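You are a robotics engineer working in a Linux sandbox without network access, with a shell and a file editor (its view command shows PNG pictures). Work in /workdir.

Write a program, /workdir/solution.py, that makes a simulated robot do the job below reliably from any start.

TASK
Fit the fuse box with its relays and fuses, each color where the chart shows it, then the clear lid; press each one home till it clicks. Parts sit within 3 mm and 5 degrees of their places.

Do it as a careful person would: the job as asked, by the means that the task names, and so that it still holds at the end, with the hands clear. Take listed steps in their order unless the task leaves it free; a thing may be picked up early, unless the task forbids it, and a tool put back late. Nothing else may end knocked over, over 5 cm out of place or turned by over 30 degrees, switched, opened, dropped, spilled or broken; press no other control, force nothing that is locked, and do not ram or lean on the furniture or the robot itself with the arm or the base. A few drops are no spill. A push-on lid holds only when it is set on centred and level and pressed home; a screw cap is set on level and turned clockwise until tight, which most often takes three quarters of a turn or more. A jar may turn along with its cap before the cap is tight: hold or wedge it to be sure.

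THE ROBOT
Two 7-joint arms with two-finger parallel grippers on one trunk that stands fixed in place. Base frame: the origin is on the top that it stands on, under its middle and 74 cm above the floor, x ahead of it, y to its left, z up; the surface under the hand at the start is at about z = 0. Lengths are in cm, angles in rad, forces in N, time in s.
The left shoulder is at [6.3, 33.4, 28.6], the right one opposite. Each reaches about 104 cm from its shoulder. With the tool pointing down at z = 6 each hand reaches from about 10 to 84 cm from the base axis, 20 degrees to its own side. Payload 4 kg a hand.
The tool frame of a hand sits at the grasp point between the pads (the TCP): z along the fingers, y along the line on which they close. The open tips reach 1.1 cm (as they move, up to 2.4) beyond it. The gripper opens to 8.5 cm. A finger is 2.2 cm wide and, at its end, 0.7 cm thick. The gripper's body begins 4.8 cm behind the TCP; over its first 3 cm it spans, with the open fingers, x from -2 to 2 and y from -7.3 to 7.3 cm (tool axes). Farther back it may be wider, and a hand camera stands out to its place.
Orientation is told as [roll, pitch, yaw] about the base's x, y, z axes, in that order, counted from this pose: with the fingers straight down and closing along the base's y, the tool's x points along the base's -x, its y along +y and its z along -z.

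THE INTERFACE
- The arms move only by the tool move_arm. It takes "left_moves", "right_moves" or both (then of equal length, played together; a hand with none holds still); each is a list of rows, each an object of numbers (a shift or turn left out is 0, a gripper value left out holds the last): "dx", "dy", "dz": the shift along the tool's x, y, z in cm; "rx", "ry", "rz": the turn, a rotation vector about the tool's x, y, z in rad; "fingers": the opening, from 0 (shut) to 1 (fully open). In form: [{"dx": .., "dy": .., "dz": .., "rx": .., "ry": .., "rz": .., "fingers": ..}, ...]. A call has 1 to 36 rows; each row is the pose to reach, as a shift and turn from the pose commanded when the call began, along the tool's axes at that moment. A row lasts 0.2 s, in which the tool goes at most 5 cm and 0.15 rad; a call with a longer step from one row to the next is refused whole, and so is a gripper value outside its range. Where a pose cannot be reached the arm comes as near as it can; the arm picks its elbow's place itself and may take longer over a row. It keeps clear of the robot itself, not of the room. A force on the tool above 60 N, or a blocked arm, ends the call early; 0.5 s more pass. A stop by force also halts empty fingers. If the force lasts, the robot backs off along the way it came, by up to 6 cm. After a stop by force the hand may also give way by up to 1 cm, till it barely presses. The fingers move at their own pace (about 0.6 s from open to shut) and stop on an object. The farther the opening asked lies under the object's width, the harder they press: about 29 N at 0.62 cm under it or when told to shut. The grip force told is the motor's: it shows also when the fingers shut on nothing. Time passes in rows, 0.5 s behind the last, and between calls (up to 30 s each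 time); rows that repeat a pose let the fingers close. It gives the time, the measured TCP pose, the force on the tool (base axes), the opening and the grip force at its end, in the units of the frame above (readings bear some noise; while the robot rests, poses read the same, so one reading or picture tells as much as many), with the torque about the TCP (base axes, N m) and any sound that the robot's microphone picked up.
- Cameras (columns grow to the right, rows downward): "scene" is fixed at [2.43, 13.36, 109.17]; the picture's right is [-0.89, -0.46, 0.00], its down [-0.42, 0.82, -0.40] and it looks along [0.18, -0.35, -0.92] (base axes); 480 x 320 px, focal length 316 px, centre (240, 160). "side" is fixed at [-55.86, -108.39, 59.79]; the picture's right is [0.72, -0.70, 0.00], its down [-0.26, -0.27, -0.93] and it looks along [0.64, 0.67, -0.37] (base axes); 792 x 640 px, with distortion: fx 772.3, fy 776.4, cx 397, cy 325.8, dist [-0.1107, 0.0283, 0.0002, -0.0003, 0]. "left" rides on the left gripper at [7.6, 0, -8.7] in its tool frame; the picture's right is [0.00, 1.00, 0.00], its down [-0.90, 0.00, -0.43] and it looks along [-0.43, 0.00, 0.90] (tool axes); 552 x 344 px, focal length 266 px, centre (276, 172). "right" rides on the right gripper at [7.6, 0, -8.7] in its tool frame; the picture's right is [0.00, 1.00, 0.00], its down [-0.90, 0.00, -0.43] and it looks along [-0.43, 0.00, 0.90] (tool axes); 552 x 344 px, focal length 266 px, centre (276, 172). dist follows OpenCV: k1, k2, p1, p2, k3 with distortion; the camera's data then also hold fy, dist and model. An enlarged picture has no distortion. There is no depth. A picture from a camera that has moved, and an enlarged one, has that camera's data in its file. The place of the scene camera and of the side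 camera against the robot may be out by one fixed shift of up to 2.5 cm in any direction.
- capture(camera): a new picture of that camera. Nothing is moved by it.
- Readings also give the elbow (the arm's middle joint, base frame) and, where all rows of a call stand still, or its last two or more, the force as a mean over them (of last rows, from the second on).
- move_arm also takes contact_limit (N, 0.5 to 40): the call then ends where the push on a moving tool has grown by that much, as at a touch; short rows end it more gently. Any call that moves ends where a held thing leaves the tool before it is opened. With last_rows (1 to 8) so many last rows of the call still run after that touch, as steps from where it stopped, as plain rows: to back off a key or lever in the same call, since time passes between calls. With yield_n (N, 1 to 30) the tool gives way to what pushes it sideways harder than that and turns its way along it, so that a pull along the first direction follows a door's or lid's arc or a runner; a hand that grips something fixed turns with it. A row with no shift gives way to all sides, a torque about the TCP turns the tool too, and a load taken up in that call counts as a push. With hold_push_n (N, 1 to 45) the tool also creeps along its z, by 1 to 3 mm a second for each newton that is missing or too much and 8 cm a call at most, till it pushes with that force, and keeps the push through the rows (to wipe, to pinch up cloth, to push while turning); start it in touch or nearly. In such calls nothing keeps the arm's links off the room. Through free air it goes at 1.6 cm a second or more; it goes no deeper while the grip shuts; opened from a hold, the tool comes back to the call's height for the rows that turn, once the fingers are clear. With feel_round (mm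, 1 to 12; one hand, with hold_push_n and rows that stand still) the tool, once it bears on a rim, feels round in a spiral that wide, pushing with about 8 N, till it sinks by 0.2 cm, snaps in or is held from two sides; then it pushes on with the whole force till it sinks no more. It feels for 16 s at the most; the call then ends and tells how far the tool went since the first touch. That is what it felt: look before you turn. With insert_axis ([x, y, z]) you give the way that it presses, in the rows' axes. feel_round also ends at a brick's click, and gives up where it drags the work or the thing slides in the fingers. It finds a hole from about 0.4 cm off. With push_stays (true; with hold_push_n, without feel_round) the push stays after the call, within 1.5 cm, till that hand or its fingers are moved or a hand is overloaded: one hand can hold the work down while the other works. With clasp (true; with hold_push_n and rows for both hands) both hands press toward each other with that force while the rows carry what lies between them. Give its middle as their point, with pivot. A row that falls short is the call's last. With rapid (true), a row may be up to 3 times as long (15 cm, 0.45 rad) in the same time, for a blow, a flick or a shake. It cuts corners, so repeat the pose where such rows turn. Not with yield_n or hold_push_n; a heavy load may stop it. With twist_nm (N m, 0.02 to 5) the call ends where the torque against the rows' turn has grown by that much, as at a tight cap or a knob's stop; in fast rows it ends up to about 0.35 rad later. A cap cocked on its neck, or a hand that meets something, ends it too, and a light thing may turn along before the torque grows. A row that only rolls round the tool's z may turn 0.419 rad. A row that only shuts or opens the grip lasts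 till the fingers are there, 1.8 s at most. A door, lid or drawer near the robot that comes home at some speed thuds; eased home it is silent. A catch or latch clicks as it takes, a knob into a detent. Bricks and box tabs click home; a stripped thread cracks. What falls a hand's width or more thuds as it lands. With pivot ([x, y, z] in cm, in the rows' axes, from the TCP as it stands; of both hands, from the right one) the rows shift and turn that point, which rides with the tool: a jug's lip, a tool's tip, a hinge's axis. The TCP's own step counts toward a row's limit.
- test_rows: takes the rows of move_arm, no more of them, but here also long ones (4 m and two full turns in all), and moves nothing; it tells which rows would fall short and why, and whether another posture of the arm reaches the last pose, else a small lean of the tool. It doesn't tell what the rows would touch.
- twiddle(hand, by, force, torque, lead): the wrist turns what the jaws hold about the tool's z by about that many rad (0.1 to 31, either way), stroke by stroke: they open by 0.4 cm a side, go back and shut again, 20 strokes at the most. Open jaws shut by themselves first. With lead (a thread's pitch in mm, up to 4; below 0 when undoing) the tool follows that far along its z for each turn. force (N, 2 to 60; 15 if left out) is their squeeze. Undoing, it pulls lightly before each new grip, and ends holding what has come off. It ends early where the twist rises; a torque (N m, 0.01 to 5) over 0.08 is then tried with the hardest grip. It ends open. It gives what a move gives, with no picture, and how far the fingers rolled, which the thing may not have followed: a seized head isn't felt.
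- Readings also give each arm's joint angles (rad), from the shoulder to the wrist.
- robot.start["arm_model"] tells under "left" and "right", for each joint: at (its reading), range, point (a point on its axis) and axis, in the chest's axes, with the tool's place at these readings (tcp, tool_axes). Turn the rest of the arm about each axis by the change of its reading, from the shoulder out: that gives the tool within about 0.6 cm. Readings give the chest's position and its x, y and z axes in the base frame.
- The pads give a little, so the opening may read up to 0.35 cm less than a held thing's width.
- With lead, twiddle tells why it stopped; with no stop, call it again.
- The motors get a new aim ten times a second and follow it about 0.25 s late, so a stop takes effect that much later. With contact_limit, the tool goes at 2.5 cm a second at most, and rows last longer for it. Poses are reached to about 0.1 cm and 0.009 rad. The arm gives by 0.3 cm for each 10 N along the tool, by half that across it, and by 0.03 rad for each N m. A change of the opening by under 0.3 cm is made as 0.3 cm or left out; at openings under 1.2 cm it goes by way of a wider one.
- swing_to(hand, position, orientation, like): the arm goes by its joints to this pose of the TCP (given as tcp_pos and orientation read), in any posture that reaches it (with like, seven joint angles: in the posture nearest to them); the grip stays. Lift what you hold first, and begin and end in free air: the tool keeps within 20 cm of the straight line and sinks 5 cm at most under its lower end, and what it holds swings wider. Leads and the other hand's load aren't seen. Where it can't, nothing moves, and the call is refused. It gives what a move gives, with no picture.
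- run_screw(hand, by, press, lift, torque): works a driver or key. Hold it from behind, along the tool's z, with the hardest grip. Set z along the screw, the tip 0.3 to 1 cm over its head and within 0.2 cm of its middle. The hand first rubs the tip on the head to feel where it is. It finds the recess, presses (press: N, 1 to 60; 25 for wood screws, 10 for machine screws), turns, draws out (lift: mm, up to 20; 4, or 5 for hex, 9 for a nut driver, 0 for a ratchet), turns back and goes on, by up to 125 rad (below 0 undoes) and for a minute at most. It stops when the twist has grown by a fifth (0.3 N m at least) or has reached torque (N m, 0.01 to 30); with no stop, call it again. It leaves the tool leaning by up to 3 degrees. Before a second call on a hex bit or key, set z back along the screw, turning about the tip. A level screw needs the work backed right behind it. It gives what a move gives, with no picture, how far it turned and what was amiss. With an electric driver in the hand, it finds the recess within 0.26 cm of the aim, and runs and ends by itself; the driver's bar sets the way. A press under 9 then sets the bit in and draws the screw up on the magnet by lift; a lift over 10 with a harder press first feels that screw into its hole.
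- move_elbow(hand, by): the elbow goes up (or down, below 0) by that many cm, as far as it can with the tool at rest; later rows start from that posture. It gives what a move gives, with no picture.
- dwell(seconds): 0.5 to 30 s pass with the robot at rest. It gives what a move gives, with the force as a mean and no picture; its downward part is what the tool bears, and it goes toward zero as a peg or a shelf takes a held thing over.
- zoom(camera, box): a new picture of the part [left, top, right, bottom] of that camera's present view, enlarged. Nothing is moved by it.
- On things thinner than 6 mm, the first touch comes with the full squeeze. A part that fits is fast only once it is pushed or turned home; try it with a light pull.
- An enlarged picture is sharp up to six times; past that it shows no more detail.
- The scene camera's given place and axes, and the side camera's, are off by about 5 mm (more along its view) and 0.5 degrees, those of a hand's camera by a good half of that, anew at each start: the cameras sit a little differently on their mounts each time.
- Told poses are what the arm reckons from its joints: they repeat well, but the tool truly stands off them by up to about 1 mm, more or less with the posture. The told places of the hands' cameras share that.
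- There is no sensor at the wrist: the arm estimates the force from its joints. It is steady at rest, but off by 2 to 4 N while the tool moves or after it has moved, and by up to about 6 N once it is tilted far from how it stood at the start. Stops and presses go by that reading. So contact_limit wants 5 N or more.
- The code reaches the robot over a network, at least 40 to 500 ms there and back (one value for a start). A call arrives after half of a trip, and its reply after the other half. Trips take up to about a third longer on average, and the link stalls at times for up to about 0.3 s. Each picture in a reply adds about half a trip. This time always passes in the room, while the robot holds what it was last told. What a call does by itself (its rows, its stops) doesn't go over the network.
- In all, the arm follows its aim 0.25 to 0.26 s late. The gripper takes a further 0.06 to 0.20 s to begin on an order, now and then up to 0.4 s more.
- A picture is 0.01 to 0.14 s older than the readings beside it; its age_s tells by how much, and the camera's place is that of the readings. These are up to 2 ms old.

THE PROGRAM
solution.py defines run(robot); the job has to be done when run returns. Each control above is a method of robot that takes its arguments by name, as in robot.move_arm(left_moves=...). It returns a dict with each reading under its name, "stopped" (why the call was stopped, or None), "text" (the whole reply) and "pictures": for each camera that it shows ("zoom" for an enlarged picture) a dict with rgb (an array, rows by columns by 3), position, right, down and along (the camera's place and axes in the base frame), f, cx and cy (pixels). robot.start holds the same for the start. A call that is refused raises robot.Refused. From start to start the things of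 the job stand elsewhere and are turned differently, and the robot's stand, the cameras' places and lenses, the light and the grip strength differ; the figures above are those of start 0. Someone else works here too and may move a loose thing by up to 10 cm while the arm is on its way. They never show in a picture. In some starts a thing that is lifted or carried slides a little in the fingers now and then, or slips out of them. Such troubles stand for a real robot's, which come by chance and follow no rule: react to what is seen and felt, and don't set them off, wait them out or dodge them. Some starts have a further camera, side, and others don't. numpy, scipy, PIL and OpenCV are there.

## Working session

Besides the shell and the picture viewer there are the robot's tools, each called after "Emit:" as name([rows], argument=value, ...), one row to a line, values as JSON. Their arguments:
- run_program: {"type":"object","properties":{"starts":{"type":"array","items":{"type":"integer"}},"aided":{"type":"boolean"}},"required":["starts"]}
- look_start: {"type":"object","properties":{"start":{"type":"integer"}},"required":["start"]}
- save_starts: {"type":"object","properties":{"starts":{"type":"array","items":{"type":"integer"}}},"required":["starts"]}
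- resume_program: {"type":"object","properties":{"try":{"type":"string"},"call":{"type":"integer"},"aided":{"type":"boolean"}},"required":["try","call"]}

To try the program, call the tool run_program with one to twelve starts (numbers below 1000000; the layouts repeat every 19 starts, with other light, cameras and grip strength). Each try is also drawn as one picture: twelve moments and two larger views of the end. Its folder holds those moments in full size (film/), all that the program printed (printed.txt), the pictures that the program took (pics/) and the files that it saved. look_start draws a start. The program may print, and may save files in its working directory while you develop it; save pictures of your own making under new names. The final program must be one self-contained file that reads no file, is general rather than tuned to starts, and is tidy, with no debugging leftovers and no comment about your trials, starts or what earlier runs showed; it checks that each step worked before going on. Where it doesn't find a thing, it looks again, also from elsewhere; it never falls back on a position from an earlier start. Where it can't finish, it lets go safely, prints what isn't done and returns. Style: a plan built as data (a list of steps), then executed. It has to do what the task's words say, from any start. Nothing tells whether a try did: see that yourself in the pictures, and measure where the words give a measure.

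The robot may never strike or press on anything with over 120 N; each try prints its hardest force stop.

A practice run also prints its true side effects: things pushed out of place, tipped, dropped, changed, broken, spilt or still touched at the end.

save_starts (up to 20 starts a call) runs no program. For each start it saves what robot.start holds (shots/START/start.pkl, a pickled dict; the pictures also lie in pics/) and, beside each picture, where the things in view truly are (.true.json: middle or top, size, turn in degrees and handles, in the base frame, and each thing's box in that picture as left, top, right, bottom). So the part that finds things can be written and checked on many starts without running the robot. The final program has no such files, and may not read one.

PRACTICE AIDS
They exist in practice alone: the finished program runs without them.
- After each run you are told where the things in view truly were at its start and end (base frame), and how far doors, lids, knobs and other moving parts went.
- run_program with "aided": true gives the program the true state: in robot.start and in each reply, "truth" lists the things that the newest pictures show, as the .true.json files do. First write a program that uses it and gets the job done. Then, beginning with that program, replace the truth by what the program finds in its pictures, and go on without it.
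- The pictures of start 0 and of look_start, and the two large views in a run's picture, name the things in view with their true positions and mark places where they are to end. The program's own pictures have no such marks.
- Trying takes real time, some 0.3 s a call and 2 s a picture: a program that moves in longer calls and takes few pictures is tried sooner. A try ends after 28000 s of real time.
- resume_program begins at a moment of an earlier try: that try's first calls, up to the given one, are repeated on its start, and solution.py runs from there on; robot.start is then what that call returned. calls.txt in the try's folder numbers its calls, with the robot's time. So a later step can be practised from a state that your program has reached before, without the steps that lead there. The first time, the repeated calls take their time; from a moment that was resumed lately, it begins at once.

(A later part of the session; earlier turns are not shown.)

```bash
cd /workdir && cat src/a_head.py src/c_tparts.py
```

```text
"""Fit a fuse box with its relays and fuses as its chart shows, then close it with its lid.

The parts lie on their sides.  Each is taken with a slanted hand, stood upright on the
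bench, taken again from above, set into its socket and pressed home.  Lengths are in cm,
angles in rad, forces in N; a pose is a 4 x 4 matrix in the base frame.
"""
import heapq
import itertools
from collections import Counter, namedtuple
from contextlib import suppress
from dataclasses import dataclass, field
from functools import partial

import cv2
import numpy as np
from scipy.optimize import least_squares
from scipy.spatial.transform import Rotation

HANDS = ("left", "right")
UP = np.array([0.0, 0.0, 1.0])

# A part's frame lies in the middle of its body, x along its wide side, z toward its printed top.
# half: half sizes of the body; pins: their length below it; seat: height of the middle when home;
# grip: how far below its top the finger tips go; push: the force that takes it home.
# The lid's body is its handle, with the tray as pins.
Kind = namedtuple("Kind", "name half pins seat grip push")
DECK = 4.0
FUSE = Kind("fuse", (0.85, 0.7, 1.45), 0.0, DECK + 0.25, 1.25, 20)
RELAY = Kind("relay", (1.5, 1.2, 1.275), 1.05, DECK + 1.3, 1.8, 22)
LID = Kind("lid", (3.25, 0.68, 0.85), 4.1, DECK + 4.25, 1.35, 34)
LID_HALF = (10.8, 7.8)
KIND_OF = {"red": FUSE, "pink": FUSE, "yellow": FUSE, "green": FUSE, "blue": FUSE,
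           "orange": RELAY, "gray": RELAY, "white": RELAY, "black": LID}

# The box's frame lies on the bench under its middle, x along the rows, y toward the relays.
Socket = namedtuple("Socket", "kind x y")
SOCKETS = ([Socket(RELAY, 4.8 * i - 7.2, 4.7) for i in range(4)]
           + [Socket(FUSE, 3.6 * i - 7.2, y) for y in (0.0, -4.4) for i in range(5)])
LID_SOCKET = Socket(LID, 0.0, 0.0)
BOX_HALF = (10.6, 7.6)
OUTLINE = (3.24, 2.68)
LABEL_DROP = {RELAY: 2.0, FUSE: 1.45}
LABEL_HEIGHT = 0.63

# The chart's face, and the drawing of the box on it.
CHART_HALF = (21.0, 15.0)
CHART_ROWS = {4.7: 7.95, 0.0: 0.7, -4.4: -6.3}
CHART_SCALE = 1.8


class Trouble(Exception):
    """A step did not go as meant; the job looks again and goes on from what it then sees."""


# ---------------------------------------------------------------------------- poses

def pose(rotation=np.eye(3), position=(0.0, 0.0, 0.0)):
    result = np.eye(4)
    result[:3, :3], result[:3, 3] = rotation, position
    return result


def shift(x=0.0, y=0.0, z=0.0):
    return pose(position=(x, y, z))


def turn(axis, angle):
    i, j = {"x": (1, 2), "y": (2, 0), "z": (0, 1)}[axis]
    result = np.eye(4)
    result[i, i] = result[j, j] = np.cos(angle)
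    result[j, i], result[i, j] = np.sin(angle), -np.sin(angle)
    return result


def planar(x, y, yaw, z=0.0):
    return shift(x, y, z) @ turn("z", yaw)


def nudge(six):
    """The pose of a shift and a rotation vector."""
    return pose(Rotation.from_rotvec(six[3:]).as_matrix(), six[:3])


def difference(start, end):
    """The shift and rotation vector that lead from one pose to another, in the first one's axes."""
    step = np.linalg.inv(start) @ end
    return np.concatenate([step[:3, 3], Rotation.from_matrix(step[:3, :3]).as_rotvec()])


def carry(frame, points):
    return np.asarray(points, float) @ frame[:3, :3].T + frame[:3, 3]


def corners(half):
    return np.array(list(itertools.product((-1, 1), repeat=3))) * half


def heading(frame):
    return np.arctan2(frame[1, 0], frame[0, 0])


def apart(first, second):
    """The distance over the bench between two poses."""
    return np.linalg.norm(first[:2, 3] - second[:2, 3])


def wrap(angle):
    return (angle + np.pi) % (2 * np.pi) - np.pi


def unit(vectors):
    return vectors / np.linalg.norm(vectors, axis=-1, keepdims=True)


DOWN = turn("y", np.pi)
CHART_FACE = shift(0, -9.75, 0.6) @ turn("x", np.pi / 3) @ shift(y=CHART_HALF[1])
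# ---------------------------------------------------------------------------- parts in pictures

ON_WIDE_SIDE = turn("x", np.pi / 2)
ON_NARROW_SIDE = turn("x", np.pi / 2) @ turn("z", np.pi / 2)
ON_HEAD = turn("x", np.pi)
PINS = np.array([(x, y, -RELAY.half[2] - RELAY.pins / 2) for x in (-0.85, 0.85) for y in (-0.65, 0.65)])
PIN_HALF = (0.32, 0.04, RELAY.pins / 2)
ROUNDING = 0.02
HUE_RANGES = {"red": (-25, 50), "blue": (110, 175), "green": (-175, -120),
              "yellow": (-100, -73), "orange": (-71, -30)}
PALEST = {"red": 0.32, "blue": 0.2, "green": 0.25}
BRASS = (-82, -59)


def resting(kind, attitude):
    """The pose of a thing that rests at the origin in an attitude."""
    extent = np.abs(attitude[2, :3]) @ kind.half
    return shift(z=extent + kind.pins * (attitude[2, 2] > 0.9)) @ attitude


def leaning(frame):
    return np.abs(frame[2, :3]).max() < 0.999


def grow(mask, pixels):
    """A mask widened, or narrowed if pixels is below zero."""
    size = 2 * max(1, int(round(abs(pixels)))) + 1
    change = cv2.dilate if pixels > 0 else cv2.erode
    return change(np.uint8(mask), cv2.getStructuringElement(cv2.MORPH_ELLIPSE, (size, size))) > 0


def family(colour):
    """Red and pink, and gray and white, are found alike and told apart afterwards."""
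    return {"pink": "red", "white": "gray"}.get(colour, colour)


def colour_mask(picture, colour, glare=False):
    """The pixels that look like a thing of a colour's family; with glare, the paler ones as well."""
    colour = family(colour)
    if colour in HUE_RANGES:
        mask = picture.hued(*HUE_RANGES[colour], PALEST.get(colour, VIVID) if glare else VIVID)
    else:
        mask = picture.plain & (picture.black == (colour == "black"))
    if glare and colour == "red":
        mask |= picture.clipped & (picture.tint[..., 1] > 0.27)
    return mask & ~picture.hidden


def shade(picture, colour, face, scale):
    """Which of two like colours the pixels of an upward face have; gray is darker than lit wood near it."""
    if family(colour) == "red":
        return "pink" if np.median(picture.hue[face]) > 6 else "red"
    if family(colour) == "gray":
        away = cv2.distanceTransform(np.uint8(~face), cv2.DIST_L2, 3) / scale
        ground = picture.light[(away < 4) & picture.wood & ~picture.hidden]
        light = np.median(picture.light[face]) - (np.percentile(ground, 90) if len(ground) > 20 else 0)
        return "white" if light > 0.07 else "gray"
    return colour


def face_colour(picture, colour, frame):
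    """The colour of a resting thing's upward face; None if it is not of the colour's family."""
    half = np.array(KIND_OF[colour].half)
    tops = carry(frame, corners(half))
    face = picture.cover(tops[tops[:, 2] > frame[2, 3]])
    scale = picture.scale(frame[:3, 3])
    face = grow(face, -0.15 * scale) & ~picture.hidden
    own = face & colour_mask(picture, colour, True)
    if own.sum() <= (0.55 if family(colour) == "gray" else 0.4) * face.sum():
        return None
    return shade(picture, colour, own, scale)


# A blob: its colour, where it lies and points, whether it is seen well enough to go by, and on plain wood.
Sighting = namedtuple("Sighting", "colour point yaw sound alone")
# For the blob of each kind: its least area, and the least and greatest half width.
BLOB_SIZES = {FUSE: (1.2, 0.35, 1.6), RELAY: (3.5, 0.8, 2.3), LID: (4.5, 0.45, 1.2)}


def sightings(picture, colour, covered, raised):
    """The blobs with the colour and size of a part or the lid's handle.

    covered marks the pixels to pass over, raised those where a thing would lie as high as the deck.
    """
    border = grow(np.pad(np.zeros(picture.shape), 1, constant_values=1), 2)[1:-1, 1:-1]
    found, cut = [], border | grow(picture.hidden | covered, 2)
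    mask = grow(grow(colour_mask(picture, colour) & ~covered, -1), 1)
    depth = cv2.distanceTransform(np.uint8(mask), cv2.DIST_L2, 5)
    count, labels, stats, middles = cv2.connectedComponentsWithStats(np.uint8(mask))
    kind = KIND_OF[colour]
    least, thinnest, thickest = BLOB_SIZES[kind]
    for i in range(1, count):
        high = raised[int(middles[i, 1]), int(middles[i, 0])]
        height = DECK * high + (kind.pins + 1.4 if kind is LID else 1.2 * kind.half[1])
        place = picture.onto(middles[i], height)
        scale = picture.scale(place)
        if not least < stats[i, cv2.CC_STAT_AREA] / scale ** 2 < 22 or np.linalg.norm(place) > 115:
            continue
        blob = labels == i
        thickness = depth[blob].max() / scale
        if not thinnest < thickness < thickest or (high and picture.focal / scale > 53):
            continue
        whole, inside = not cut[blob].any(), not border[blob].any()
        blob &= grow(depth > 0.6 * thickness * scale, 0.8 * thickness * scale)
        around = grow(blob, 1.4 * scale) & ~grow(blob, 0.8 * scale)
        points = picture.onto(np.argwhere(blob)[:, ::-1], height)
        sizes, axes = np.linalg.eigh(np.cov(points[:, :2].T))
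        length, woody = np.sqrt(12 * sizes[1]), (picture.off_wood[around] < 0.16).mean()
        if kind is LID:
            fits = sound = 5.4 < length < 7.8 and not cut[blob].any() and woody > 0.7
        else:
            fits = length < 5.5 and mask[around].mean() < 0.25 and (high or woody > 0.3)
            sound = whole or (inside and (high or colour != "gray"))
        if fits:
            yaw, alone = np.arctan2(axes[1, 1], axes[0, 1]), whole and woody > 0.85
            found.append(Sighting(shade(picture, colour, blob, scale), points.mean(0), yaw, sound, alone))
    return found


class Edges:
    """The edges in a picture, to which the edges of a block are fitted."""

    MIDDLES = np.array([p for p in itertools.product((-1, 0, 1), repeat=3) if np.count_nonzero(p) == 2])
    ENDS = MIDDLES[:, None] + np.array([[-1], [1]]) * (MIDDLES == 0)[:, None]

    def __init__(self, picture, point):
        self.picture, self.scale = picture, picture.scale(point)
        values = np.dstack([picture.light, 2 * picture.tint]).astype(np.float32)
        values = cv2.GaussianBlur(values, (0, 0), 0.015 * self.scale)
        slopes = (np.gradient(values, axis=1) + 1j * np.gradient(values, axis=0)) * self.scale
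        doubled = (slopes ** 2).sum(2)
        size = int(0.06 * self.scale) * 2 + 3
        doubled /= cv2.dilate(np.abs(doubled), np.ones((size, size))) + 0.6 ** 2
        doubled[grow(picture.hidden, 0.05 * self.scale)] = 0
        self.sharp, self.blurred = np.dstack([doubled.real, doubled.imag]).astype(np.float32), {}

    def score(self, frames, half, blur):
        """For each pose of a block, the share of its visible edges that lie on the picture's."""
        if blur not in self.blurred:
            self.blurred[blur] = cv2.GaussianBlur(self.sharp, (0, 0), blur * self.scale) * np.hypot(1, blur / 0.03)
        rotations, positions = frames[:, :3, :3], frames[:, None, :3, 3]
        eye = (self.picture.frame[:3, 3] - positions) @ rotations
        visible = (eye * self.MIDDLES > half).any(2)
        ends = (self.ENDS * np.subtract(half, ROUNDING)).reshape(-1, 3) @ rotations.transpose(0, 2, 1) + positions
        ends = self.picture.project(ends).reshape(-1, 2, 2).astype(np.float32)
        line = ends[:, 1] - ends[:, 0]
        pixels = ends[:, :1] + np.linspace(0.1, 0.9, 10, dtype=np.float32)[:, None] * line[:, None]
        seen = cv2.remap(self.blurred[blur], pixels.reshape(len(frames), -1, 2), None, cv2.INTER_LINEAR)
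        seen = seen.reshape(-1, 10, 2).mean(1) @ (1, 1j)
        line = line @ (1, 1j)
        along = -(seen * np.exp(-2j * np.angle(line))).real.reshape(visible.shape)
        lengths = np.abs(line).reshape(visible.shape) * visible
        return (along * lengths).sum(1) / lengths.sum(1)

    def best(self, frames, half, blur):
        scores = self.score(frames, half, blur)
        return frames[scores.argmax()], scores.max()

    def refine(self, frame, half, axes):
        """Shift a block across the third of some axes and turn it about that one till it fits best."""
        for step in (0.12, 0.06, 0.03, 0.012):
            moves = np.linalg.inv(axes) @ pose(position=frame[:3, 3])
            centre = axes @ pose(position=moves[:3, 3])
            steps = np.arange(-3, 4) * step
            frames = centre @ planar_grid(steps, steps / max(half)) @ np.linalg.inv(centre) @ frame
            frame, score = self.best(frames, half, max(step / 2, 0.02))
        return frame, score


def planar_grid(offsets, yaws):
    """Poses for all offsets along x and y with all yaws."""
    x, y, yaw = (values.ravel() for values in np.meshgrid(offsets, offsets, yaws))
    frames = np.tile(np.eye(4), (len(x), 1, 1))
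    frames[:, :3, :3], frames[:, 0, 3], frames[:, 1, 3] = spin(UP, yaw), x, y
    return frames


def blob_middle(picture, colour, point, reach):
    """The middle pixel of the blob of a colour that is nearest a point, if one is within reach."""
    scale = picture.scale(point)
    mask = grow(colour_mask(picture, colour, True), -0.15 * scale)
    _, _, stats, middles = cv2.connectedComponentsWithStats(np.uint8(mask))
    middles = middles[1:][stats[1:, cv2.CC_STAT_AREA] > 0.6 * scale ** 2]
    gaps = np.linalg.norm(middles - picture.project(point), axis=1) / scale
    return middles[gaps.argmin()] if (gaps < reach).any() else None


def pin_evidence(picture, frame):
    """How well a relay's pins explain the brass round it, from 0 to 1."""
    body = picture.cover_blocks([(frame, RELAY.half)], 0.08)
    pins = picture.cover_blocks([(frame @ shift(*pin), PIN_HALF) for pin in PINS], 0.03)
    near = picture.cover_blocks([(frame, RELAY.half)], RELAY.pins + 0.2) & ~picture.hidden
    brass = (picture.hued(*BRASS) | (picture.clipped & picture.plain & ~body)) & near
    scale = picture.scale(frame[:3, 3])
    brass = grow(grow(brass, -0.06 * scale), 0.06 * scale)
    wrong = (brass & ~pins & ~body).sum() + (pins & ~body & near & ~brass).sum()
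    return 1 - wrong / (wrong + (brass & pins).sum() + 0.4 * scale ** 2)


def evidence(picture, colour, frame):
    """What speaks for a pose besides its edges: a relay's pins, or that a fuse's colour ends with it."""
    kind = KIND_OF[colour]
    if kind is FUSE:
        inner, outer = (picture.cover_blocks([(frame, kind.half)], margin) for margin in (0.12, 0.35))
        return -0.6 * (colour_mask(picture, colour) & outer & ~inner).sum() / max((outer & ~inner).sum(), 1)
    return 0.4 * pin_evidence(picture, frame) if kind is RELAY else 0.0


def printed(picture, frame, end):
    """Whether one end (1 or -1) of a fuse bears its number; None if that end is not in view."""
    face = frame @ shift(z=end * FUSE.half[2])
    facing = end * unit(picture.frame[:3, 3] - face[:3, 3]) @ face[:3, 2]
    points = carry(face, spread(0.55, 0.38, 0.03))
    if facing < 0.3 or not picture.sample(~picture.hidden, points).all():
        return None
    brightness = picture.sample(cv2.GaussianBlur(np.log(picture.rgb.sum(2) + 9.0), (0, 0), 0.8), points)
    slopes = np.column_stack([points - points.mean(0), np.ones(len(points))])
    return bool((brightness - slopes @ np.linalg.lstsq(slopes, brightness, rcond=1e-6)[0]).std() > 0.07)


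def measure(picture, colour, point, ground, known=None):
    """The pose of a thing that rests near a point, how well it fits, and whether its top end is certain.

    A pose that is known from earlier pictures is preferred as long as it fits about as well.
    """
    kind, middle = KIND_OF[colour], blob_middle(picture, colour, point, 2.5)
    if middle is None:
        middle = picture.project(point + 0.4 * UP)
    edges = Edges(picture, point)
    grid = planar_grid(np.linspace(-0.8, 0.8, 9), np.linspace(0, np.pi, 32 if kind is LID else 24, endpoint=False))
    attitudes = [(np.eye(4), 0.0), (ON_WIDE_SIDE, 0.0), (ON_NARROW_SIDE, 0.03), (ON_HEAD, 0.03)]
    choices = []
    for attitude, doubt in attitudes[:{LID: 1, FUSE: 3, RELAY: 4}[kind]]:
        rest = shift(z=ground) @ resting(kind, attitude)
        frames = shift(*picture.onto(middle, rest[2, 3] + 0.4)[:2]) @ grid @ rest
        scores = edges.score(frames, kind.half, 0.12)
        for _ in range(3):
            start = frames[scores.argmax()]
            scores[np.abs(frames[:, :2] - start[:2]).max((1, 2)) < 0.45] = -1
            frame, fit = edges.refine(start, kind.half, np.eye(4))
            for twin in (frame, pose(turn("z", np.pi)[:3, :3] @ frame[:3, :3], frame[:3, 3])):
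                choices.append((fit - doubt + evidence(picture, colour, twin), fit, twin))
    if known is not None:
        frame, fit = edges.refine(known, kind.half, picture.frame if leaning(known) else np.eye(4))
        choices.append((fit + 0.06 + 0.15 * leaning(known) + evidence(picture, colour, frame), fit, frame))
    best, fit, frame = max(choices, key=lambda choice: choice[0])
    if kind is FUSE:
        top, bottom = printed(picture, frame, 1), printed(picture, frame, -1)
        if top is False or bottom:
            frame = frame @ turn("y", np.pi)
        return frame, fit, top is not None or bottom is not None
    rivals = [score for score, _, other in choices if other[:3, 2] @ frame[:3, 2] < 0.8]
    return frame, fit, max(rivals, default=-1) < best - 0.08


def levelled(frame):
    """The nearest pose in which one of the axes is upright."""
    up, rotation = np.abs(frame[2, :3]).argmax(), frame[:3, :3] * [[1], [1], [0]]
    rotation[:, up] = np.sign(frame[2, up]) * UP
    left, _, right = np.linalg.svd(rotation)
    return pose(left @ right, frame[:3, 3])


def anneal(frames, rate, steps, size, rng):
    """The pose of a thing of some size that rates best, found from many by ever smaller random steps."""
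    for step in steps:
        sixes = rng.normal(0, 0.55 * step, (2500 // len(frames), 6)) / np.repeat((1, size), 3)
        tries = frames[:, None] @ np.array([np.eye(4), *map(nudge, sixes)])
        scores = rate(tries.reshape(-1, 4, 4), 0.6 * step + 0.01).reshape(len(frames), -1)
        best = np.argsort(-scores.max(1))[:int(0.6 * len(frames)) + 1]
        frames = tries[best, scores[best].argmax(1)]
    return frames[0]


def carry_each(frames, points):
    return points @ frames[:, :3, :3].transpose(0, 2, 1) + frames[:, None, :3, 3]


def measure_freely(pictures, colour, point, taken, rng):
    """The pose of a thing that lies anyhow over a point, from pictures of several sides, and how well it fits.

    taken lists the blocks where it cannot be.  A level pose is preferred to a leaning one.
    """
    kind, half = KIND_OF[colour], np.array(KIND_OF[colour].half)
    views = [Edges(picture, point) for picture in pictures]
    masks = [colour_mask(picture, colour, True) + 0.5 * picture.hidden for picture in pictures]
    masks = [cv2.GaussianBlur(mask, (0, 0), 0.1 * view.scale) for mask, view in zip(masks, views)]

    def filled(points):
        gaps = np.min([block_distance(points.mean(1), block) for block in taken], 0)
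        shares = [picture.sample(mask, points).mean(1) for picture, mask in zip(pictures, masks)]
        return np.mean(shares, 0) - (gaps < 0.1)

    def rate(frames, blur):
        fits = np.mean([view.score(frames, half, blur) for view in views], 0)
        return fits + 0.5 * filled(carry_each(frames, corners(0.75 * half))), fits

    places = np.vstack([spread(3, 3, 0.25, z) for z in np.arange(0.5, 9, 0.25)]) + point * (1, 1, 0)
    votes = filled(places[:, None] + unit(Edges.MIDDLES) * half.mean())
    votes -= 0.02 * np.linalg.norm((places - point)[:, :2], axis=1)
    frames = np.array([pose(rotation, start) for start in (places[votes.argmax()], point)
                       for rotation in Rotation.from_quat(rng.normal(size=(100, 4))).as_matrix()])
    found = anneal(frames, lambda *args: rate(*args)[0], (0.25, 0.2, 0.15, 0.12, 0.09, 0.06, 0.04, 0.02), 1, rng)
    free = [found @ turn("x", quarter * np.pi / 2) for quarter in range(0, 4, 1 if kind is RELAY else 2)]
    choices = [(frame, 0.12) for frame in free] + [(levelled(frame), 0.05) for frame in free]
    choices += [(measure(picture, colour, point * (1, 1, 0) + (ground + 1) * UP, ground)[0], 0.0)
                for picture in pictures for ground in (0, DECK)]
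    scores, fits = rate(np.array([frame for frame, _ in choices]), 0.05)
    scores += [np.mean([evidence(picture, colour, frame) for picture in pictures]) - doubt
               for frame, doubt in choices]
    return choices[scores.argmax()][0], fits[scores.argmax()]


def measure_lid(pictures, point, box, rng):
    """The pose of a lid that lies near a point and may lean on the box, and how well it fits."""
    views = [Edges(picture, point) for picture in pictures]
    darks = [np.where(picture.hidden, 0.5, picture.black & (picture.vivid < 0.3)) for picture in pictures]
    tray, tray_half = shift(z=-LID.half[2] - LID.pins / 2), np.array([*LID_HALF, LID.pins / 2])
    bar = np.vstack([spread(3, 0.45, 0.75, z) for z in (-0.6, 0.6)])

    def rate(frames, blur):
        return np.mean([view.score(frames, LID.half, min(blur, 0.2)) + view.score(frames @ tray, tray_half, blur)
                        + view.picture.sample(dark, carry_each(frames, bar)).mean(1) - 1
                        for view, dark in zip(views, darks)], 0) / 2

    count = 30000
    leans = Rotation.from_rotvec(rng.normal(0, 0.25, (count, 3)) * rng.random((count, 1)) ** 0.3 * (1, 1, 0))
    frames = np.tile(np.eye(4), (count, 1, 1))
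    frames[:, :3, :3] = leans.as_matrix() @ spin(UP, rng.uniform(0, np.pi, count))
    frames[:, :2, 3] = point[:2] + rng.normal(0, 4.5, (count, 2))
    feet = carry_each(np.linalg.inv(box) @ frames @ tray, rim(*LID_HALF, 2.6, -LID.pins / 2))
    over_deck = (np.abs(feet[..., :2]) < np.add(BOX_HALF, 0.5)).all(2)
    frames[:, 2, 3] = (over_deck * (DECK + rng.uniform(-0.7, 2.6, (count, 1))) - feet[..., 2]).max(1)
    scores = np.concatenate([rate(some, 0.5) for some in np.split(frames, 10)])
    frame = anneal(frames[np.argsort(-scores)[:300]], rate, np.geomspace(0.9, 0.05, 12), 9, rng)
    fit, on_bench = rate(frame[None], 0.06)[0], resting(LID, np.eye(4))
    if frame[2, 3] < on_bench[2, 3] + 0.2:
        return planar(*frame[:2, 3], heading(frame)) @ on_bench, fit
    return frame @ shift(z=0.2), fit
```

```bash
cd /workdir && sed -n 55,140p runs/025_start73/log.txt | cut -c1-330
```

```text
[204 398s 392r]   lower 5 h=0.44 calls=1
[206 402s 395r] MOVE orange relay [42.    3.    2.33] left -> [28.41 -5.5   5.3 ] up cost 1.2 slant 0.00 w 3.0
[210 404s 399r]   measure orange fit=0.71 certain=True | true orange relay d=[-0.03  0.07  0.  ] zz=1.000 xx=-1.000 tilt=0
[212 412s 404r]   lower 8 h=-0.08 calls=1
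[213 413s 405r]   grip 2.99
[217 424s 418r]   box [0.03 0.02] 0.01  | true orange relay d=[-0.08 -0.01  0.07] zz=1.000 xx=-1.000 tilt=0
[219 434s 426r]   lower 6 h=0.81 calls=1
[220 450s 445r]   heard snap
[220 450s 445r]   push/feel 24 went [0.02 0.   0.72] z 7.11 w 2.99 True [-1.7, -0.3, -1.7]  it sank and bears again, or is
[221 453s 448r]   push/feel 22 went [-0.01 -0.   -0.  ] z 7.11 w 2.99 True [-1.6, 0.9, 0.3] : the force on the tool changed
[223 456s 451r] STEP fit socket 3
[226 462s 458r]   measure white fit=0.51 certain=True | true white relay d=[-0.04  0.1   0.  ] zz=1.000 xx=1.000 tilt=90
[226 462s 458r]   COLOUR white -> gray
[235 480s 477r]   FREE gray fit=0.64 [ 3.9  15.28  1.2 ] [0. 1. 0.] | true white relay d=[-0.02  0.1   0.  ] zz=1.000 xx=1.000 tilt=90
[235 480s 477r]   COLOUR gray -> white
[235 480s 477r]   COLOUR gray -> white
[235 480s 478r] MOVE white relay [ 3.9  15.28  1.2 ] right -> [42.   3.   1.2] side cost 3.7 slant 0.25 w 3.0
[242 500s 493r]   measure white fit=0.55 certain=True | true white relay d=[-0.17  0.05  0.  ] zz=1.000 xx=1.000 tilt=90
[242 500s 493r]   COLOUR white -> gray
[242 500s 493r] PRINT fit socket 3: the gray relay is not as it was
[245 506s 499r]   measure gray fit=0.68 certain=True | true gray relay d=[-0.14 -0.03  0.  ] zz=1.000 xx=1.000 tilt=90
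[248 509s 502r]   measure gray fit=0.68 certain=True | true gray relay d=[-0.13 -0.02  0.  ] zz=1.000 xx=1.000 tilt=90
[295 591s 563r]   note white new [('gray', 36.5, 33.6, 5.4)] gone [] moved []
[297 596s 567r]   note gray new [] gone [('gray', 36.5, 33.6, 5.4)] moved []
[297 596s 567r] PRINT fit socket 3: the gray relay is not where it was
[343 683s 647r]   note white new [('gray', 36.4, 33.6, 5.4)] gone [] moved []
[351 704s 667r]   note white new [] gone [('gray', 36.4, 33.6, 5.4)] moved []
[363 729s 689r]   note white new [('gray', 29.1, 22.7, 5.4)] gone [] moved []
[366 732s 693r]   measure gray fit=0.25 certain=False | true clear lid d=[-10.27  -1.61   1.38] zz=1.000 xx=-0.003 tilt=0
[375 742s 708r]   FREE gray fit=0.23 [29.17 23.77  2.61] [ 0.27 -0.11  0.96] | true clear lid d=[-11.23  -0.43  -2.34] zz=0.958 xx=-0.037 tilt=0
[375 742s 708r]   COLOUR gray -> None
[375 742s 708r]   COLOUR gray -> None
[375 742s 708r]   COLOUR gray -> None
[375 742s 708r] PRINT fit socket 3: the gray relay is not to be made out
[421 824s 794r]   note white new [('gray', 36.4, 33.6, 5.4)] gone [] moved []
[429 844s 813r]   note white new [] gone [('gray', 36.4, 33.6, 5.4)] moved []
[441 868s 833r]   note white new [('gray', 29.2, 23.0, 5.4)] gone [] moved []
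[480 962s 912r]   measure gray fit=0.52 certain=True | true gray relay d=[-0.08  0.03  0.  ] zz=1.000 xx=1.000 tilt=90
[491 979s 929r]   FREE gray fit=0.64 [18.27 17.64  1.2 ] [0. 1. 0.] | true gray relay d=[-0.08  0.03  0.  ] zz=1.000 xx=1.000 tilt=90
[496 991s 939r]   note white new [] gone [('gray', 29.2, 23.0, 5.4)] moved []
[537 1058s 999r]   note white new [('gray', 36.5, 33.8, 5.4)] gone [] moved []
[545 1079s 1016r]   note white new [] gone [('gray', 36.5, 33.8, 5.4)] moved []
[557 1103s 1034r]   note white new [('gray', 29.1, 22.7, 5.4)] gone [] moved []
[594 1190s 1102r]   note gray new [] gone [('green', 16.2, -2.7, 4.8)] moved []
[595 1190s 1103r]   measure gray fit=0.13 certain=False | true clear lid d=[-10.    -2.28   1.38] zz=1.000 xx=1.000 tilt=0
[604 1201s 1118r]   FREE gray fit=0.21 [29.53 23.56  2.33] [0. 0. 1.] | true clear lid d=[-10.87  -0.64  -2.62] zz=1.000 xx=1.000 tilt=0
[604 1201s 1118r]   COLOUR gray -> None
[604 1201s 1118r]   COLOUR gray -> None
[604 1201s 1118r]   COLOUR gray -> None
[604 1201s 1118r] PRINT fit socket 3: the gray relay is not to be made out
[608 1220s 1128r]   note white new [('green', 12.7, -9.2, 0.8)] gone [] moved []
[650 1287s 1185r]   note white new [('gray', 36.4, 33.7, 5.4)] gone [] moved []
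[658 1308s 1203r]   note white new [] gone [('gray', 36.4, 33.7, 5.4)] moved []
[670 1333s 1220r]   note white new [('gray', 29.1, 22.7, 5.4)] gone [] moved []
[708 1420s 1285r]   measure gray fit=0.13 certain=False | true clear lid d=[-10.23  -2.21   1.38] zz=1.000 xx=1.000 tilt=0
[717 1438s 1306r]   FREE gray fit=0.27 [29.4  23.45  2.33] [0. 0. 1.] | true clear lid d=[-11.    -0.75  -2.62] zz=1.000 xx=1.000 tilt=0
[717 1438s 1306r]   COLOUR gray -> None
[717 1438s 1306r]   COLOUR gray -> None
[717 1438s 1307r]   COLOUR gray -> None
[717 1438s 1307r] PRINT fit socket 3: the gray relay is not to be made out
[763 1519s 1375r]   note white new [('gray', 36.5, 33.6, 5.4)] gone [] moved []
[771 1540s 1389r]   note white new [] gone [('gray', 36.5, 33.6, 5.4)] moved []
[796 1586s 1422r]   note white new [('pink', 34.2, -25.0, 0.8)] gone [] moved []
[799 1593s 1426r]   note white new [('gray', 33.9, 33.1, 5.4)] gone [] moved []
[802 1601s 1432r]   measure gray fit=0.19 certain=False | true clear lid d=[-6.27  8.79  1.38] zz=1.000 xx=0.008 tilt=0
[813 1622s 1454r]   FREE gray fit=0.18 [35.69 34.39  2.33] [0. 0. 1.] | true clear lid d=[-4.71 10.19 -2.62] zz=1.000 xx=-0.019 tilt=0
[813 1622s 1454r]   COLOUR gray -> None
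[813 1622s 1454r]   COLOUR gray -> None
[813 1622s 1454r]   COLOUR gray -> None
[813 1622s 1454r] PRINT fit socket 3: the gray relay is not to be made out
[860 1708s 1522r]   note white new [('gray', 36.5, 33.7, 5.4)] gone [] moved []
[868 1728s 1537r]   note white new [] gone [('gray', 36.5, 33.7, 5.4)] moved []
[896 1786s 1574r]   note white new [('gray', 34.0, 33.2, 5.4)] gone [] moved []
[921 1850s 1615r]   note gray new [] gone [('gray', 34.0, 33.2, 5.4)] moved []
[921 1850s 1615r] PRINT fit socket 3: the gray relay is not where it was
[967 1926s 1663r]   note white new [('gray', 36.4, 33.6, 5.4)] gone [] moved []
[975 1947s 1676r]   note white new [] gone [('gray', 36.4, 33.6, 5.4)] moved []
[1029 2068s 1766r]   measure gray fit=0.56 certain=True | true white relay d=[-0.13  0.05  0.  ] zz=1.000 xx=1.000 tilt=90
[1029 2068s 1766r]   COLOUR gray -> white
[1029 2068s 1767r] MOVE white relay [ 3.8  15.23  1.2 ] right -> [30.  12.   1.2] side cost 2.9 slant 0.00 w 3.0
[1034 2076s 1772r]   measure white fit=0.56 certain=True | true white relay d=[-0.18  0.07  0.  ] zz=1.000 xx=1.000 tilt=90
[1036 2083s 1774r]   lower 8 h=-0.04 calls=1
[1037 2085s 1775r]   grip 2.99
[1042 2099s 1785r]   lower 5 h=0.43 calls=1
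[1044 2102s 1787r] MOVE white relay [30.  12.   1.2] right -> [30.   12.    2.33] up cost 3.7 slant 0.78 w 3.0
[1048 2119s 1795r]   measure white fit=0.66 certain=True | true white relay d=[-0.14  0.12  0.  ] zz=1.000 xx=1.000 tilt=90
```

```bash
cd /workdir && cat src/f_survey.py src/i_job.py
```

```text
# ---------------------------------------------------------------------------- finding things

VIEW_DISTANCE = {FUSE: 23, RELAY: 23, LID: 32}


def from_above(outward):
    return 4 * (1 - outward[:, 2])


def commonest(looks):
    """The colour seen most often, and among equals the latest."""
    return max(looks[::-1], key=looks.count, default=None)


class Survey:
    """Finds the box, the chart and the loose things, and keeps the workplace's record of them."""

    def __init__(self, place):
        self.place, self.rig = place, place.rig
        self.widths = {hand: {} for hand in HANDS}
        self.boxes, self.mirages = {}, []

    def first_views(self):
        """Pictures that need no knowledge of the bench: the scene, then the hands from high up."""
        yield self.place.photo("scene")
        for x, y in itertools.product((30, 55), (0, 25, -25)):
            try:
                yield self.place.photo(self.place.view(np.array([x, y, 0.0]), 52, from_above))
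            except Trouble:
                continue

    def find_box_and_chart(self):
        pictures, box, chart = [], (None, 0.0), (None, 0.0)
        for picture in self.first_views():
            pictures.append(picture)
            box = max(box, find_box(picture, shift(45, 0), 45), key=lambda found: found[1])
            if box[1] > 0.6:
                chart = max((find_chart(p, box[0], 48, np.pi) for p in pictures), key=lambda found: found[1])
                if chart[1] > 0.4:
                    self.place.box, self.place.chart = box[0], chart[0]
                    self.place.fence_in(box[0], WORK_SPAN)
                    return
        raise Trouble("the box or the chart is not to be seen")

    def marks(self, hand, picture, box, slack):
        """The marks that a picture shows whole."""
        marks = find_marks(picture, box, slack)
        return {i: mark for i, mark in marks.items() if abs(mark[1] - self.widths[hand].get(i, mark[1])) < 0.1}

    def calibrate(self, hand):
        """Learn where an arm reckons the box and how its camera sits, by turning the camera over the deck."""
        place, rig = self.place, self.rig
        leans = [(azimuth, tilt) for tilt in np.arange(0, 0.9, 0.1) for azimuth in np.arange(0, 6.2, np.pi / 6)]
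        targets = [place.box @ shift(z=DECK) @ turn("z", azimuth) @ turn("y", tilt) @ shift(z=17) @ DOWN
                   @ turn("z", roll) for azimuth, tilt in leans for roll in (0, 1.5, 3)]
        place.reach(np.array(targets), np.repeat([8 * tilt for _, tilt in leans], 3), [hand])
        posture, pictures, box = rig.joints(hand), [], place.box
        for roll in np.array([2.2, 0, -2.2]) * (np.sign(posture[6]) or 1):
            posture[6] = roll
            if place.space(hand).clearance(posture)[0] > 0 and place.travel(hand, posture):
                wide = place.photo(hand)
                if not self.boxes and not pictures:
                    rough = find_box(wide, box, 6)[0]
                    box = max(rough, rough @ turn("z", np.pi), key=lambda box: len(find_marks(wide, box, 1.0)))
                pictures.append(place.photo(hand, carry(box, (0, 0, DECK)), 11, wide))
        tool = rig.arms[hand].forward(posture)[0][0]
        for aside in (-5, 5):
            nearer, reached = rig.arms[hand].follow(tool @ shift(-2, aside, 8), posture)
            if reached[0] and place.space(hand).clearance(nearer)[0] > 0 and place.travel(hand, nearer[0]):
                pictures.append(place.photo(hand))
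        for slack in (1.2, 0.4, 0.15):
            views = [(picture, find_marks(picture, box, slack)) for picture in pictures]
            if sum(len(marks) >= 6 for _, marks in views) < 2:
                raise Trouble("the print on the box is not to be made out")
            box, fix, misses = fit_box(views, box, np.eye(4), 1.0, 0.25)
            for picture in pictures:
                picture.frame = picture.told @ fix
        if np.median(misses) > 0.06:
            raise Trouble("the views of the box disagree")
        self.widths[hand] = {i: np.median([marks[i][1] for _, marks in views if i in marks])
                             for i in {i for _, marks in views for i in marks}}
        place.box, self.boxes[hand], rig.fix[hand] = box, box, fix
        place.fence_in(box, WORK_SPAN)

    def locate_box(self, hand, socket):
        """The box as an arm reckons it in its present posture over a socket."""
        place, box = self.place, self.boxes.get(hand, self.place.box)
        wide = place.photo(hand)
        self.note(wide)
        picture = place.photo(hand, carry(box, (0.6 * socket.x, 0.6 * socket.y, DECK)), 8, wide)
        picture.hidden |= picture.cover_blocks(place.fitted_blocks(), 0.15)
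        marks = self.marks(hand, picture, box, 0.35)
        if len(marks) < 3:
            return box
        fitted, _, misses = fit_box([(picture, marks)], box, self.rig.fix[hand], 0.1, 1e-4)
        return fitted if np.median(misses) < 0.06 else box

    def align_scene(self):
        """Shift the scene camera so that it shows the box where the hands found it."""
        place, rig = self.place, self.rig
        wide = place.photo("scene")
        picture = place.photo("scene", carry(place.box, (0, 0, DECK)), 16, wide)
        seen, score = find_box(picture, place.box, 5)
        if score > 0.5:
            picture.frame = shift(*(place.box - seen)[:3, 3]) @ picture.frame
            rig.fix["scene"] = np.linalg.inv(picture.told) @ picture.frame
            marks = find_marks(picture, place.box, 0.8)
            if len(marks) >= 8:
                rig.fix["scene"] = fit_box([(picture, marks)], place.box, rig.fix["scene"], 1e-3, 1.5)[1]

    def read_chart(self):
        """The colour for each socket, looking at the least read fields until two views agree on each."""
        place, tried, looks = self.place, [], [[] for _ in SOCKETS]
        fields = np.array([chart_field(socket).mean(0) for socket in SOCKETS])
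        facing = unit((place.chart @ CHART_FACE)[:3, :3] @ (0, 0.5, 1))
        for _ in range(6):
            agreed = np.array([seen.count(commonest(seen)) for seen in looks])
            if agreed.min() > 1:
                break
            point = carry(place.chart, fields[agreed == agreed.min()].mean(0)) + 4.5 * facing
            picture = place.photo(self.fresh_view(point, 38, tried, lambda outward: 6 * (1 - outward @ facing)))
            chart, score = find_chart(picture, place.chart, 12, 0.3)
            if score > 0.45:
                place.chart = chart
                for seen, colour in zip(looks, chart_colours(picture, chart)):
                    seen += [colour] * bool(colour)
        if not all(looks):
            raise Trouble("the chart is not to be read")
        return list(map(commonest, looks))

    def deceptive(self, thing):
        """Whether a thing is seen where the box's print and bolts or the lid's sheen may look like one."""
        place = self.place
        gap = min(block_distance(thing.position, block) for block in place.box_blocks() + place.lid_blocks())
        return place.on_box(thing.position) or (family(thing.colour) == "gray" and gap < 0.8)

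    def sight(self, picture, missing):
        """The things that a picture shows, and for each whether it is seen well enough to go by.

        A missing colour is also sought at the chart's foot, on the lid and among the fitted parts.
        """
        place, seen = self.place, {}
        usual = picture.cover_blocks(place.chart_blocks() + place.fitted_blocks(), 0.6)
        for colour in (*HUE_RANGES, "gray", "black"):
            sought, covered, raised = colour == family(missing), usual, picture.deck
            if sought:
                panel = place.chart @ CHART_FACE, (19, 10.8, 0)
                covered = picture.cover_blocks([panel] + place.fitted_blocks(colour), 0.3)
                raised = raised | picture.cover_blocks([(frame @ shift(z=half[2]), (*half[:2], 0))
                                                        for frame, half in place.lid_blocks()])
            for name, point, yaw, sound, alone in sightings(picture, colour, covered, raised):
                if place.in_work_area(point, alone):
                    seen[Thing(name, planar(*point[:2], yaw, point[2]), sought=sought)] = sound
        return seen

    def note(self, picture, missing=None):
        """Bring the record of the loose things up to date with a picture."""
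        place, seen = self.place, self.sight(picture, missing)
        bare = picture.wood & ~picture.hidden
        for thing in list(place.loose):
            level = {other: picture.onto(picture.project(other.position), thing.position[2])
                     for other in seen if family(other.colour) == family(thing.colour)}
            gaps = {other: np.linalg.norm(point - thing.position) for other, point in level.items()}
            nearest = min(gaps, key=gaps.get, default=None)
            if nearest is None or gaps[nearest] > 1.8 + thing.kind.pins:
                if picture.sample(bare, thing.position + spread(0.8, 0.8, 0.8)).all():
                    place.loose.remove(thing)
            elif seen.pop(nearest) and (not thing.measured or gaps[nearest] > 1.6):
                thing.frame, thing.measured = nearest.frame, False
        for thing in filter(seen.get, seen):
            thing.dubious = any(colour == family(thing.colour) and apart(frame, thing.frame) < 2.5
                                for colour, frame in self.mirages)
            place.loose.append(thing)
        place.loose = [thing for thing in place.loose if thing.looks or thing.sought or not self.deceptive(thing)]

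    def search(self, done, near, missing=None):
        """Look over the bench, beginning near a point, until done() holds; tells whether it does."""
        place = self.place
        spots = spread(37.5, 50, 25) + (42.5, 0, 0)
        spots = [near * (1, 1, 0)] + sorted(filter(place.in_work_area, spots), key=lambda s: np.linalg.norm(s - near))
        for hand in HANDS:
            place.park(hand)
        wide = place.photo("scene")
        for spot in spots:
            if wide.sample(np.ones(wide.shape), spot + rim(8, 8, 16)).any():
                self.note(place.photo("scene", spot, 19, wide), missing)
        for distance, spot in itertools.product((42, 30), spots):
            if done():
                return True
            with suppress(Trouble):
                self.note(place.photo(place.view(spot, distance, from_above)), missing)
        return done()

    def dismiss(self, thing, reason):
        """Give up looking at a thing; what is sighted there again counts as dubious."""
        self.mirages.append((family(thing.colour), thing.frame))
        thing.measured, thing.dubious = False, True
        if thing in self.place.loose and self.deceptive(thing):
            self.place.loose.remove(thing)
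        raise Trouble(f"the {thing} {reason}")

    def record(self, thing, frame, colours):
        """Enter a thing's measured pose, and the colours that its upward face showed."""
        if any(apart(frame, other) < 2 * half[1] - 0.1 for other, half in self.place.fitted_blocks(thing.colour)):
            thing.frame = frame
            self.dismiss(thing, "is a fitted one")
        thing.looks += filter(None, colours)
        thing.colour = commonest(thing.looks)
        thing.frame, thing.measured, thing.dubious = frame, True, False
        self.place.loose = [other for other in self.place.loose if other is thing
                            or np.linalg.norm(other.position - thing.position) > 1.2]

    def measure(self, hand, thing):
        """Measure a thing from where a hand is; gives the fit (0 if unseen) and whether its top end is certain."""
        place = self.place
        wide = place.photo(hand)
        before, known = thing.frame, thing.measured
        self.note(wide, thing.colour if thing.sought and not known else None)
        if thing not in place.loose:
            self.dismiss(thing, "is not where it was")
        picture = place.photo(hand, thing.position, 2.2 + max(thing.kind.half), wide)
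        ground = thing.bottom if thing.measured else DECK * (thing.position[2] > DECK + thing.kind.pins)
        guess = before if thing.measured else None
        frame, fit, certain = measure(picture, thing.colour, thing.position, ground, guess)
        colour = face_colour(picture, thing.colour, frame) if fit > 0.3 else None
        if colour is None and not (known and fit > 0.4 and apart(frame, before) < 0.4):
            return 0.0, False
        if known and apart(frame, before) < 1.5:
            twins = [np.eye(4), turn("z", np.pi)] + [turn("x", np.pi), turn("y", np.pi)] * (not certain)
            frame = max((frame @ twin for twin in twins), key=lambda twin: (twin * before)[:3, :3].sum())
        self.record(thing, frame, [colour])
        return fit, certain

    def fresh_view(self, point, distance, tried, cost=from_above, without=None):
        """Aim a hand camera at a point from a side that is not yet among those tried; gives that hand."""
        def with_repeats(outward):
            return cost(outward) + sum(4 * (outward @ other > 0.9) for other in tried)

        hand = self.place.view(point, distance, with_repeats, 1.2, without)
        tried.append(unit(carry(self.rig.tool(hand), CAMERA[:3, 3]) - point))
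        return hand

    def look_round(self, thing):
        """Measure a thing that may lean or lie on something, by pictures from three sides."""
        place, tried, pictures = self.place, [], []
        point = np.append(thing.position[:2], max(thing.position[2], 3.5))
        for _ in range(3):
            hand = self.fresh_view(point, VIEW_DISTANCE[thing.kind], tried, without=thing)
            pictures.append(place.photo(hand, point, 17 if thing.kind is LID else 5.5, place.photo(hand)))
        if thing.kind is LID:
            frame, fit = measure_lid(pictures, thing.position, place.box, place.rng)
        else:
            taken = place.box_blocks()[:1] + place.fitted_blocks()
            frame, fit = measure_freely(pictures, thing.colour, thing.position, taken, place.rng)
        colours = [face_colour(picture, thing.colour, frame) for picture in pictures]
        if fit < 0.35 or not any(colours):
            self.dismiss(thing, "is not to be made out")
        self.record(thing, frame, colours)

    def inspect(self, thing):
        """Look closely at a thing, from several sides if need be, until its pose is known."""
        def end_on(outward):
            axis = thing.frame[:3, 2 if thing.measured else 0]
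            return from_above(outward) + 12 * np.maximum(0, 0.55 - np.abs(outward @ axis)) * (thing.kind is FUSE)

        def look():
            hand = self.fresh_view(thing.position, VIEW_DISTANCE[thing.kind], tried, end_on, thing)
            return self.measure(hand, thing)

        tried = []
        fit, certain = look()
        if fit < 0.55 or thing.mishaps > 1 or thing in self.place.strays():
            self.look_round(thing)
            certain = thing.kind is not FUSE or thing in self.place.strays()
        while not certain and len(tried) < 4:
            _, certain = look()

    def check_fitted(self, colours):
        """Count a fitted part as loose if all views show its place empty, or a colour that is wanting elsewhere."""
        def shown(thing):
            top = carry(thing.frame, spread(*thing.kind.half[:2], 0.1, thing.kind.half[2]))
            empty = picture.sample(picture.black & ~picture.hidden, top).mean() > 0.6
            return face_colour(picture, thing.colour, thing.frame) or (None if empty else thing.colour)

        place, tried, doubted = self.place, [], dict.fromkeys(self.place.fitted)
        middle = carry(place.box, (0, 0, DECK))
        while doubted and len(tried) < 3:
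            hand = self.fresh_view(middle + UP, 28, tried)
            picture = place.photo(hand, middle, 12, place.photo(hand))
            seen = {socket: shown(place.fitted[socket]) for socket in doubted}
            doubted = {socket: colour for socket, colour in seen.items() if colour != colours[socket]}
        wanting = {colours[socket] for socket in SOCKETS if socket in doubted or socket not in place.fitted}
        for socket, colour in doubted.items():
            if colour is None or colour in wanting:
                place.loose.append(Thing(colours[socket], place.fitted.pop(socket).frame, sought=True))
# ---------------------------------------------------------------------------- the job

# A step of the plan is tried so many times; the job ends at a vital one that does not work.
Step = namedtuple("Step", "name action tries vital")
MOST_ROUNDS = 45
FAULTS = (Trouble, ArithmeticError, LookupError, TypeError, ValueError, cv2.error)


class Job:
    """The actions of the plan, and the way back from a trouble."""

    def __init__(self, robot):
        self.rig = Rig(robot)
        self.place = Workplace(self.rig)
        self.survey, self.planner = Survey(self.place), Planner(self.place)
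        self.worker = Worker(self.survey)
        self.colours, self.rounds = {LID_SOCKET: "black"}, Counter()

    def fold_arms(self):
        for hand in HANDS:
            tool = self.rig.tool(hand)
            self.rig.glide(hand, [shift(z=max(0.1, 33 - tool[2, 3])) @ tool], opening=3)
        self.park_arms()

    def park_arms(self):
        for hand in sorted(HANDS, key=lambda hand: self.rig.tool(hand)[2, 3], reverse=True):
            self.place.park(hand)

    def read_chart(self):
        if not self.survey.boxes:
            raise Trouble("the box is not measured")
        self.colours.update(zip(SOCKETS, self.survey.read_chart()))
        self.place.doubt = 0.0

    def find_things(self):
        self.park_arms()
        self.survey.align_scene()
        needed = Counter(map(family, self.colours.values()))
        self.survey.search(lambda: not needed - Counter(family(thing.colour) for thing in self.place.loose),
                           self.place.box[:3, 3])

    def choose(self, colour):
        """The handiest loose thing of a colour; failing that, one of a like colour to look at again."""
        place = self.place

        def kin():
            return [thing for thing in place.loose if family(thing.colour) == family(colour)]

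        def likely():
            return [thing for thing in kin()
                    if not thing.dubious and (thing.colour == colour or len(thing.looks) < 2)]

        def rank(thing):
            doubts = thing.mishaps // 3 + 2 * thing.dubious + (thing.colour != colour) * (1 + len(thing.looks))
            return doubts, -thing.moves, apart(thing.frame, place.box)

        if not likely() and not self.survey.search(likely, place.box[:3, 3], colour):
            if KIND_OF[colour] is LID:  # its handle does not stand out against the box
                place.loose.append(Thing(colour, place.box @ shift(z=LID.seat), sought=True))
            if not kin():
                raise Trouble(f"nothing {colour} is to be found")
        thing = min(kin(), key=rank)
        thing.measured &= thing.colour == colour
        return thing

    def fit(self, socket):
        """Bring a thing of the socket's colour home in it, move by move."""
        place = self.place
        while socket not in place.fitted:
            self.rounds[socket] += 1
            if self.rounds[socket] > MOST_ROUNDS:
                raise Trouble("the moves lead nowhere")
            colour = self.colours[socket]
            thing = next(iter(place.strays()), None) or self.choose(colour)
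            try:
                if not thing.measured:
                    self.survey.inspect(thing)
                    continue
                wanted = thing.colour == colour
                move = self.planner.next_move(thing, socket) if wanted else self.planner.relocate(thing)
                if move:
                    self.worker.carry_out(thing, move, socket)
                else:
                    self.make_room(thing)
            except Trouble:
                thing.mishaps += 1
                thing.measured &= thing.mishaps < 2
                raise

    def make_room(self, thing):
        """Measure or move away a neighbour of a thing that no hand gets at."""
        gaps = {other: min(block_distance(thing.position, block) for block in other.blocks())
                for other in self.place.loose if other is not thing}
        for other in sorted((other for other in gaps if gaps[other] < 12), key=gaps.get):
            if not other.measured:
                return self.survey.inspect(other)
            move = self.planner.relocate(other, avoid=thing.position)
            if move:
                return self.worker.carry_out(other, move)
        raise Trouble(f"no hand gets at the {thing}")

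    def complete(self):
        """Fit what had to be left out at first."""
        for socket in SOCKETS:
            self.fit(socket)

    def recover(self):
        """Leave the place of a trouble, and put down what the hand holds or look for what it has lost."""
        place, worker = self.place, self.worker
        if worker.slipped():
            where, lost = self.rig.tool(place.load.hand)[:3, 3], place.load.thing
            place.load, known = None, set(place.loose)
            worker.back_out()
            self.survey.search(lambda: any(family(thing.colour) == family(lost.colour)
                                           for thing in set(place.loose) - known), where, lost.colour)
        worker.back_out()
        if place.load:
            hand, thing, grasp, _ = place.load
            goal, posture = self.planner.put_aside(hand, thing, grasp)
            worker.carry_to(posture)
            worker.set_down(goal)
            thing.measured = False

    def attempt(self, step):
        """Try a step till it works; tells whether it did."""
        for _ in range(step.tries):
            try:
                self.recover()
                step.action()
                return True
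            except FAULTS as fault:
                print(f"{step.name}: {fault}")
                if not self.worker.slipped():
                    self.place.shun()
        return False

    def clear_hands(self):
        """End with empty hands and the arms at rest."""
        step = Step("clear the hands", self.park_arms, 4, False)
        if not self.attempt(step) and self.place.load:
            with suppress(Trouble):
                self.worker.give_up()
            self.attempt(step)

    def unfitted(self):
        return [f"{self.colours.get(socket, 'a')} {socket.kind.name}" if socket.kind is not LID else "lid"
                for socket in [*SOCKETS, LID_SOCKET] if socket not in self.place.fitted]


def make_plan(job):
    """The steps in their order: the relays, the fuses, then the lid."""
    survey = job.survey
    return [Step("fold the arms", job.fold_arms, 3, True),
            Step("find the box and the chart", survey.find_box_and_chart, 2, True),
            *(Step(f"measure the box with the {hand} hand", partial(survey.calibrate, hand), 2, False)
              for hand in HANDS),
            Step("read the chart", job.read_chart, 3, True),
            Step("find the parts", job.find_things, 2, False),
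            *(Step(f"fit socket {number}", partial(job.fit, socket), 8, False)
              for number, socket in enumerate(SOCKETS, 1)),
            Step("check the fitted parts", partial(survey.check_fitted, job.colours), 2, False),
            Step("fit what is left", job.complete, 12, True),
            Step("fit the lid", partial(job.fit, LID_SOCKET), 12, True)]


def run(robot):
    job = Job(robot)
    for step in make_plan(job):
        if not job.attempt(step) and step.vital:
            break
    job.clear_hands()
    unfitted = job.unfitted()
    print("Not fitted: " + ", ".join(unfitted) + "." if unfitted else "All parts and the lid have clicked home.")
```

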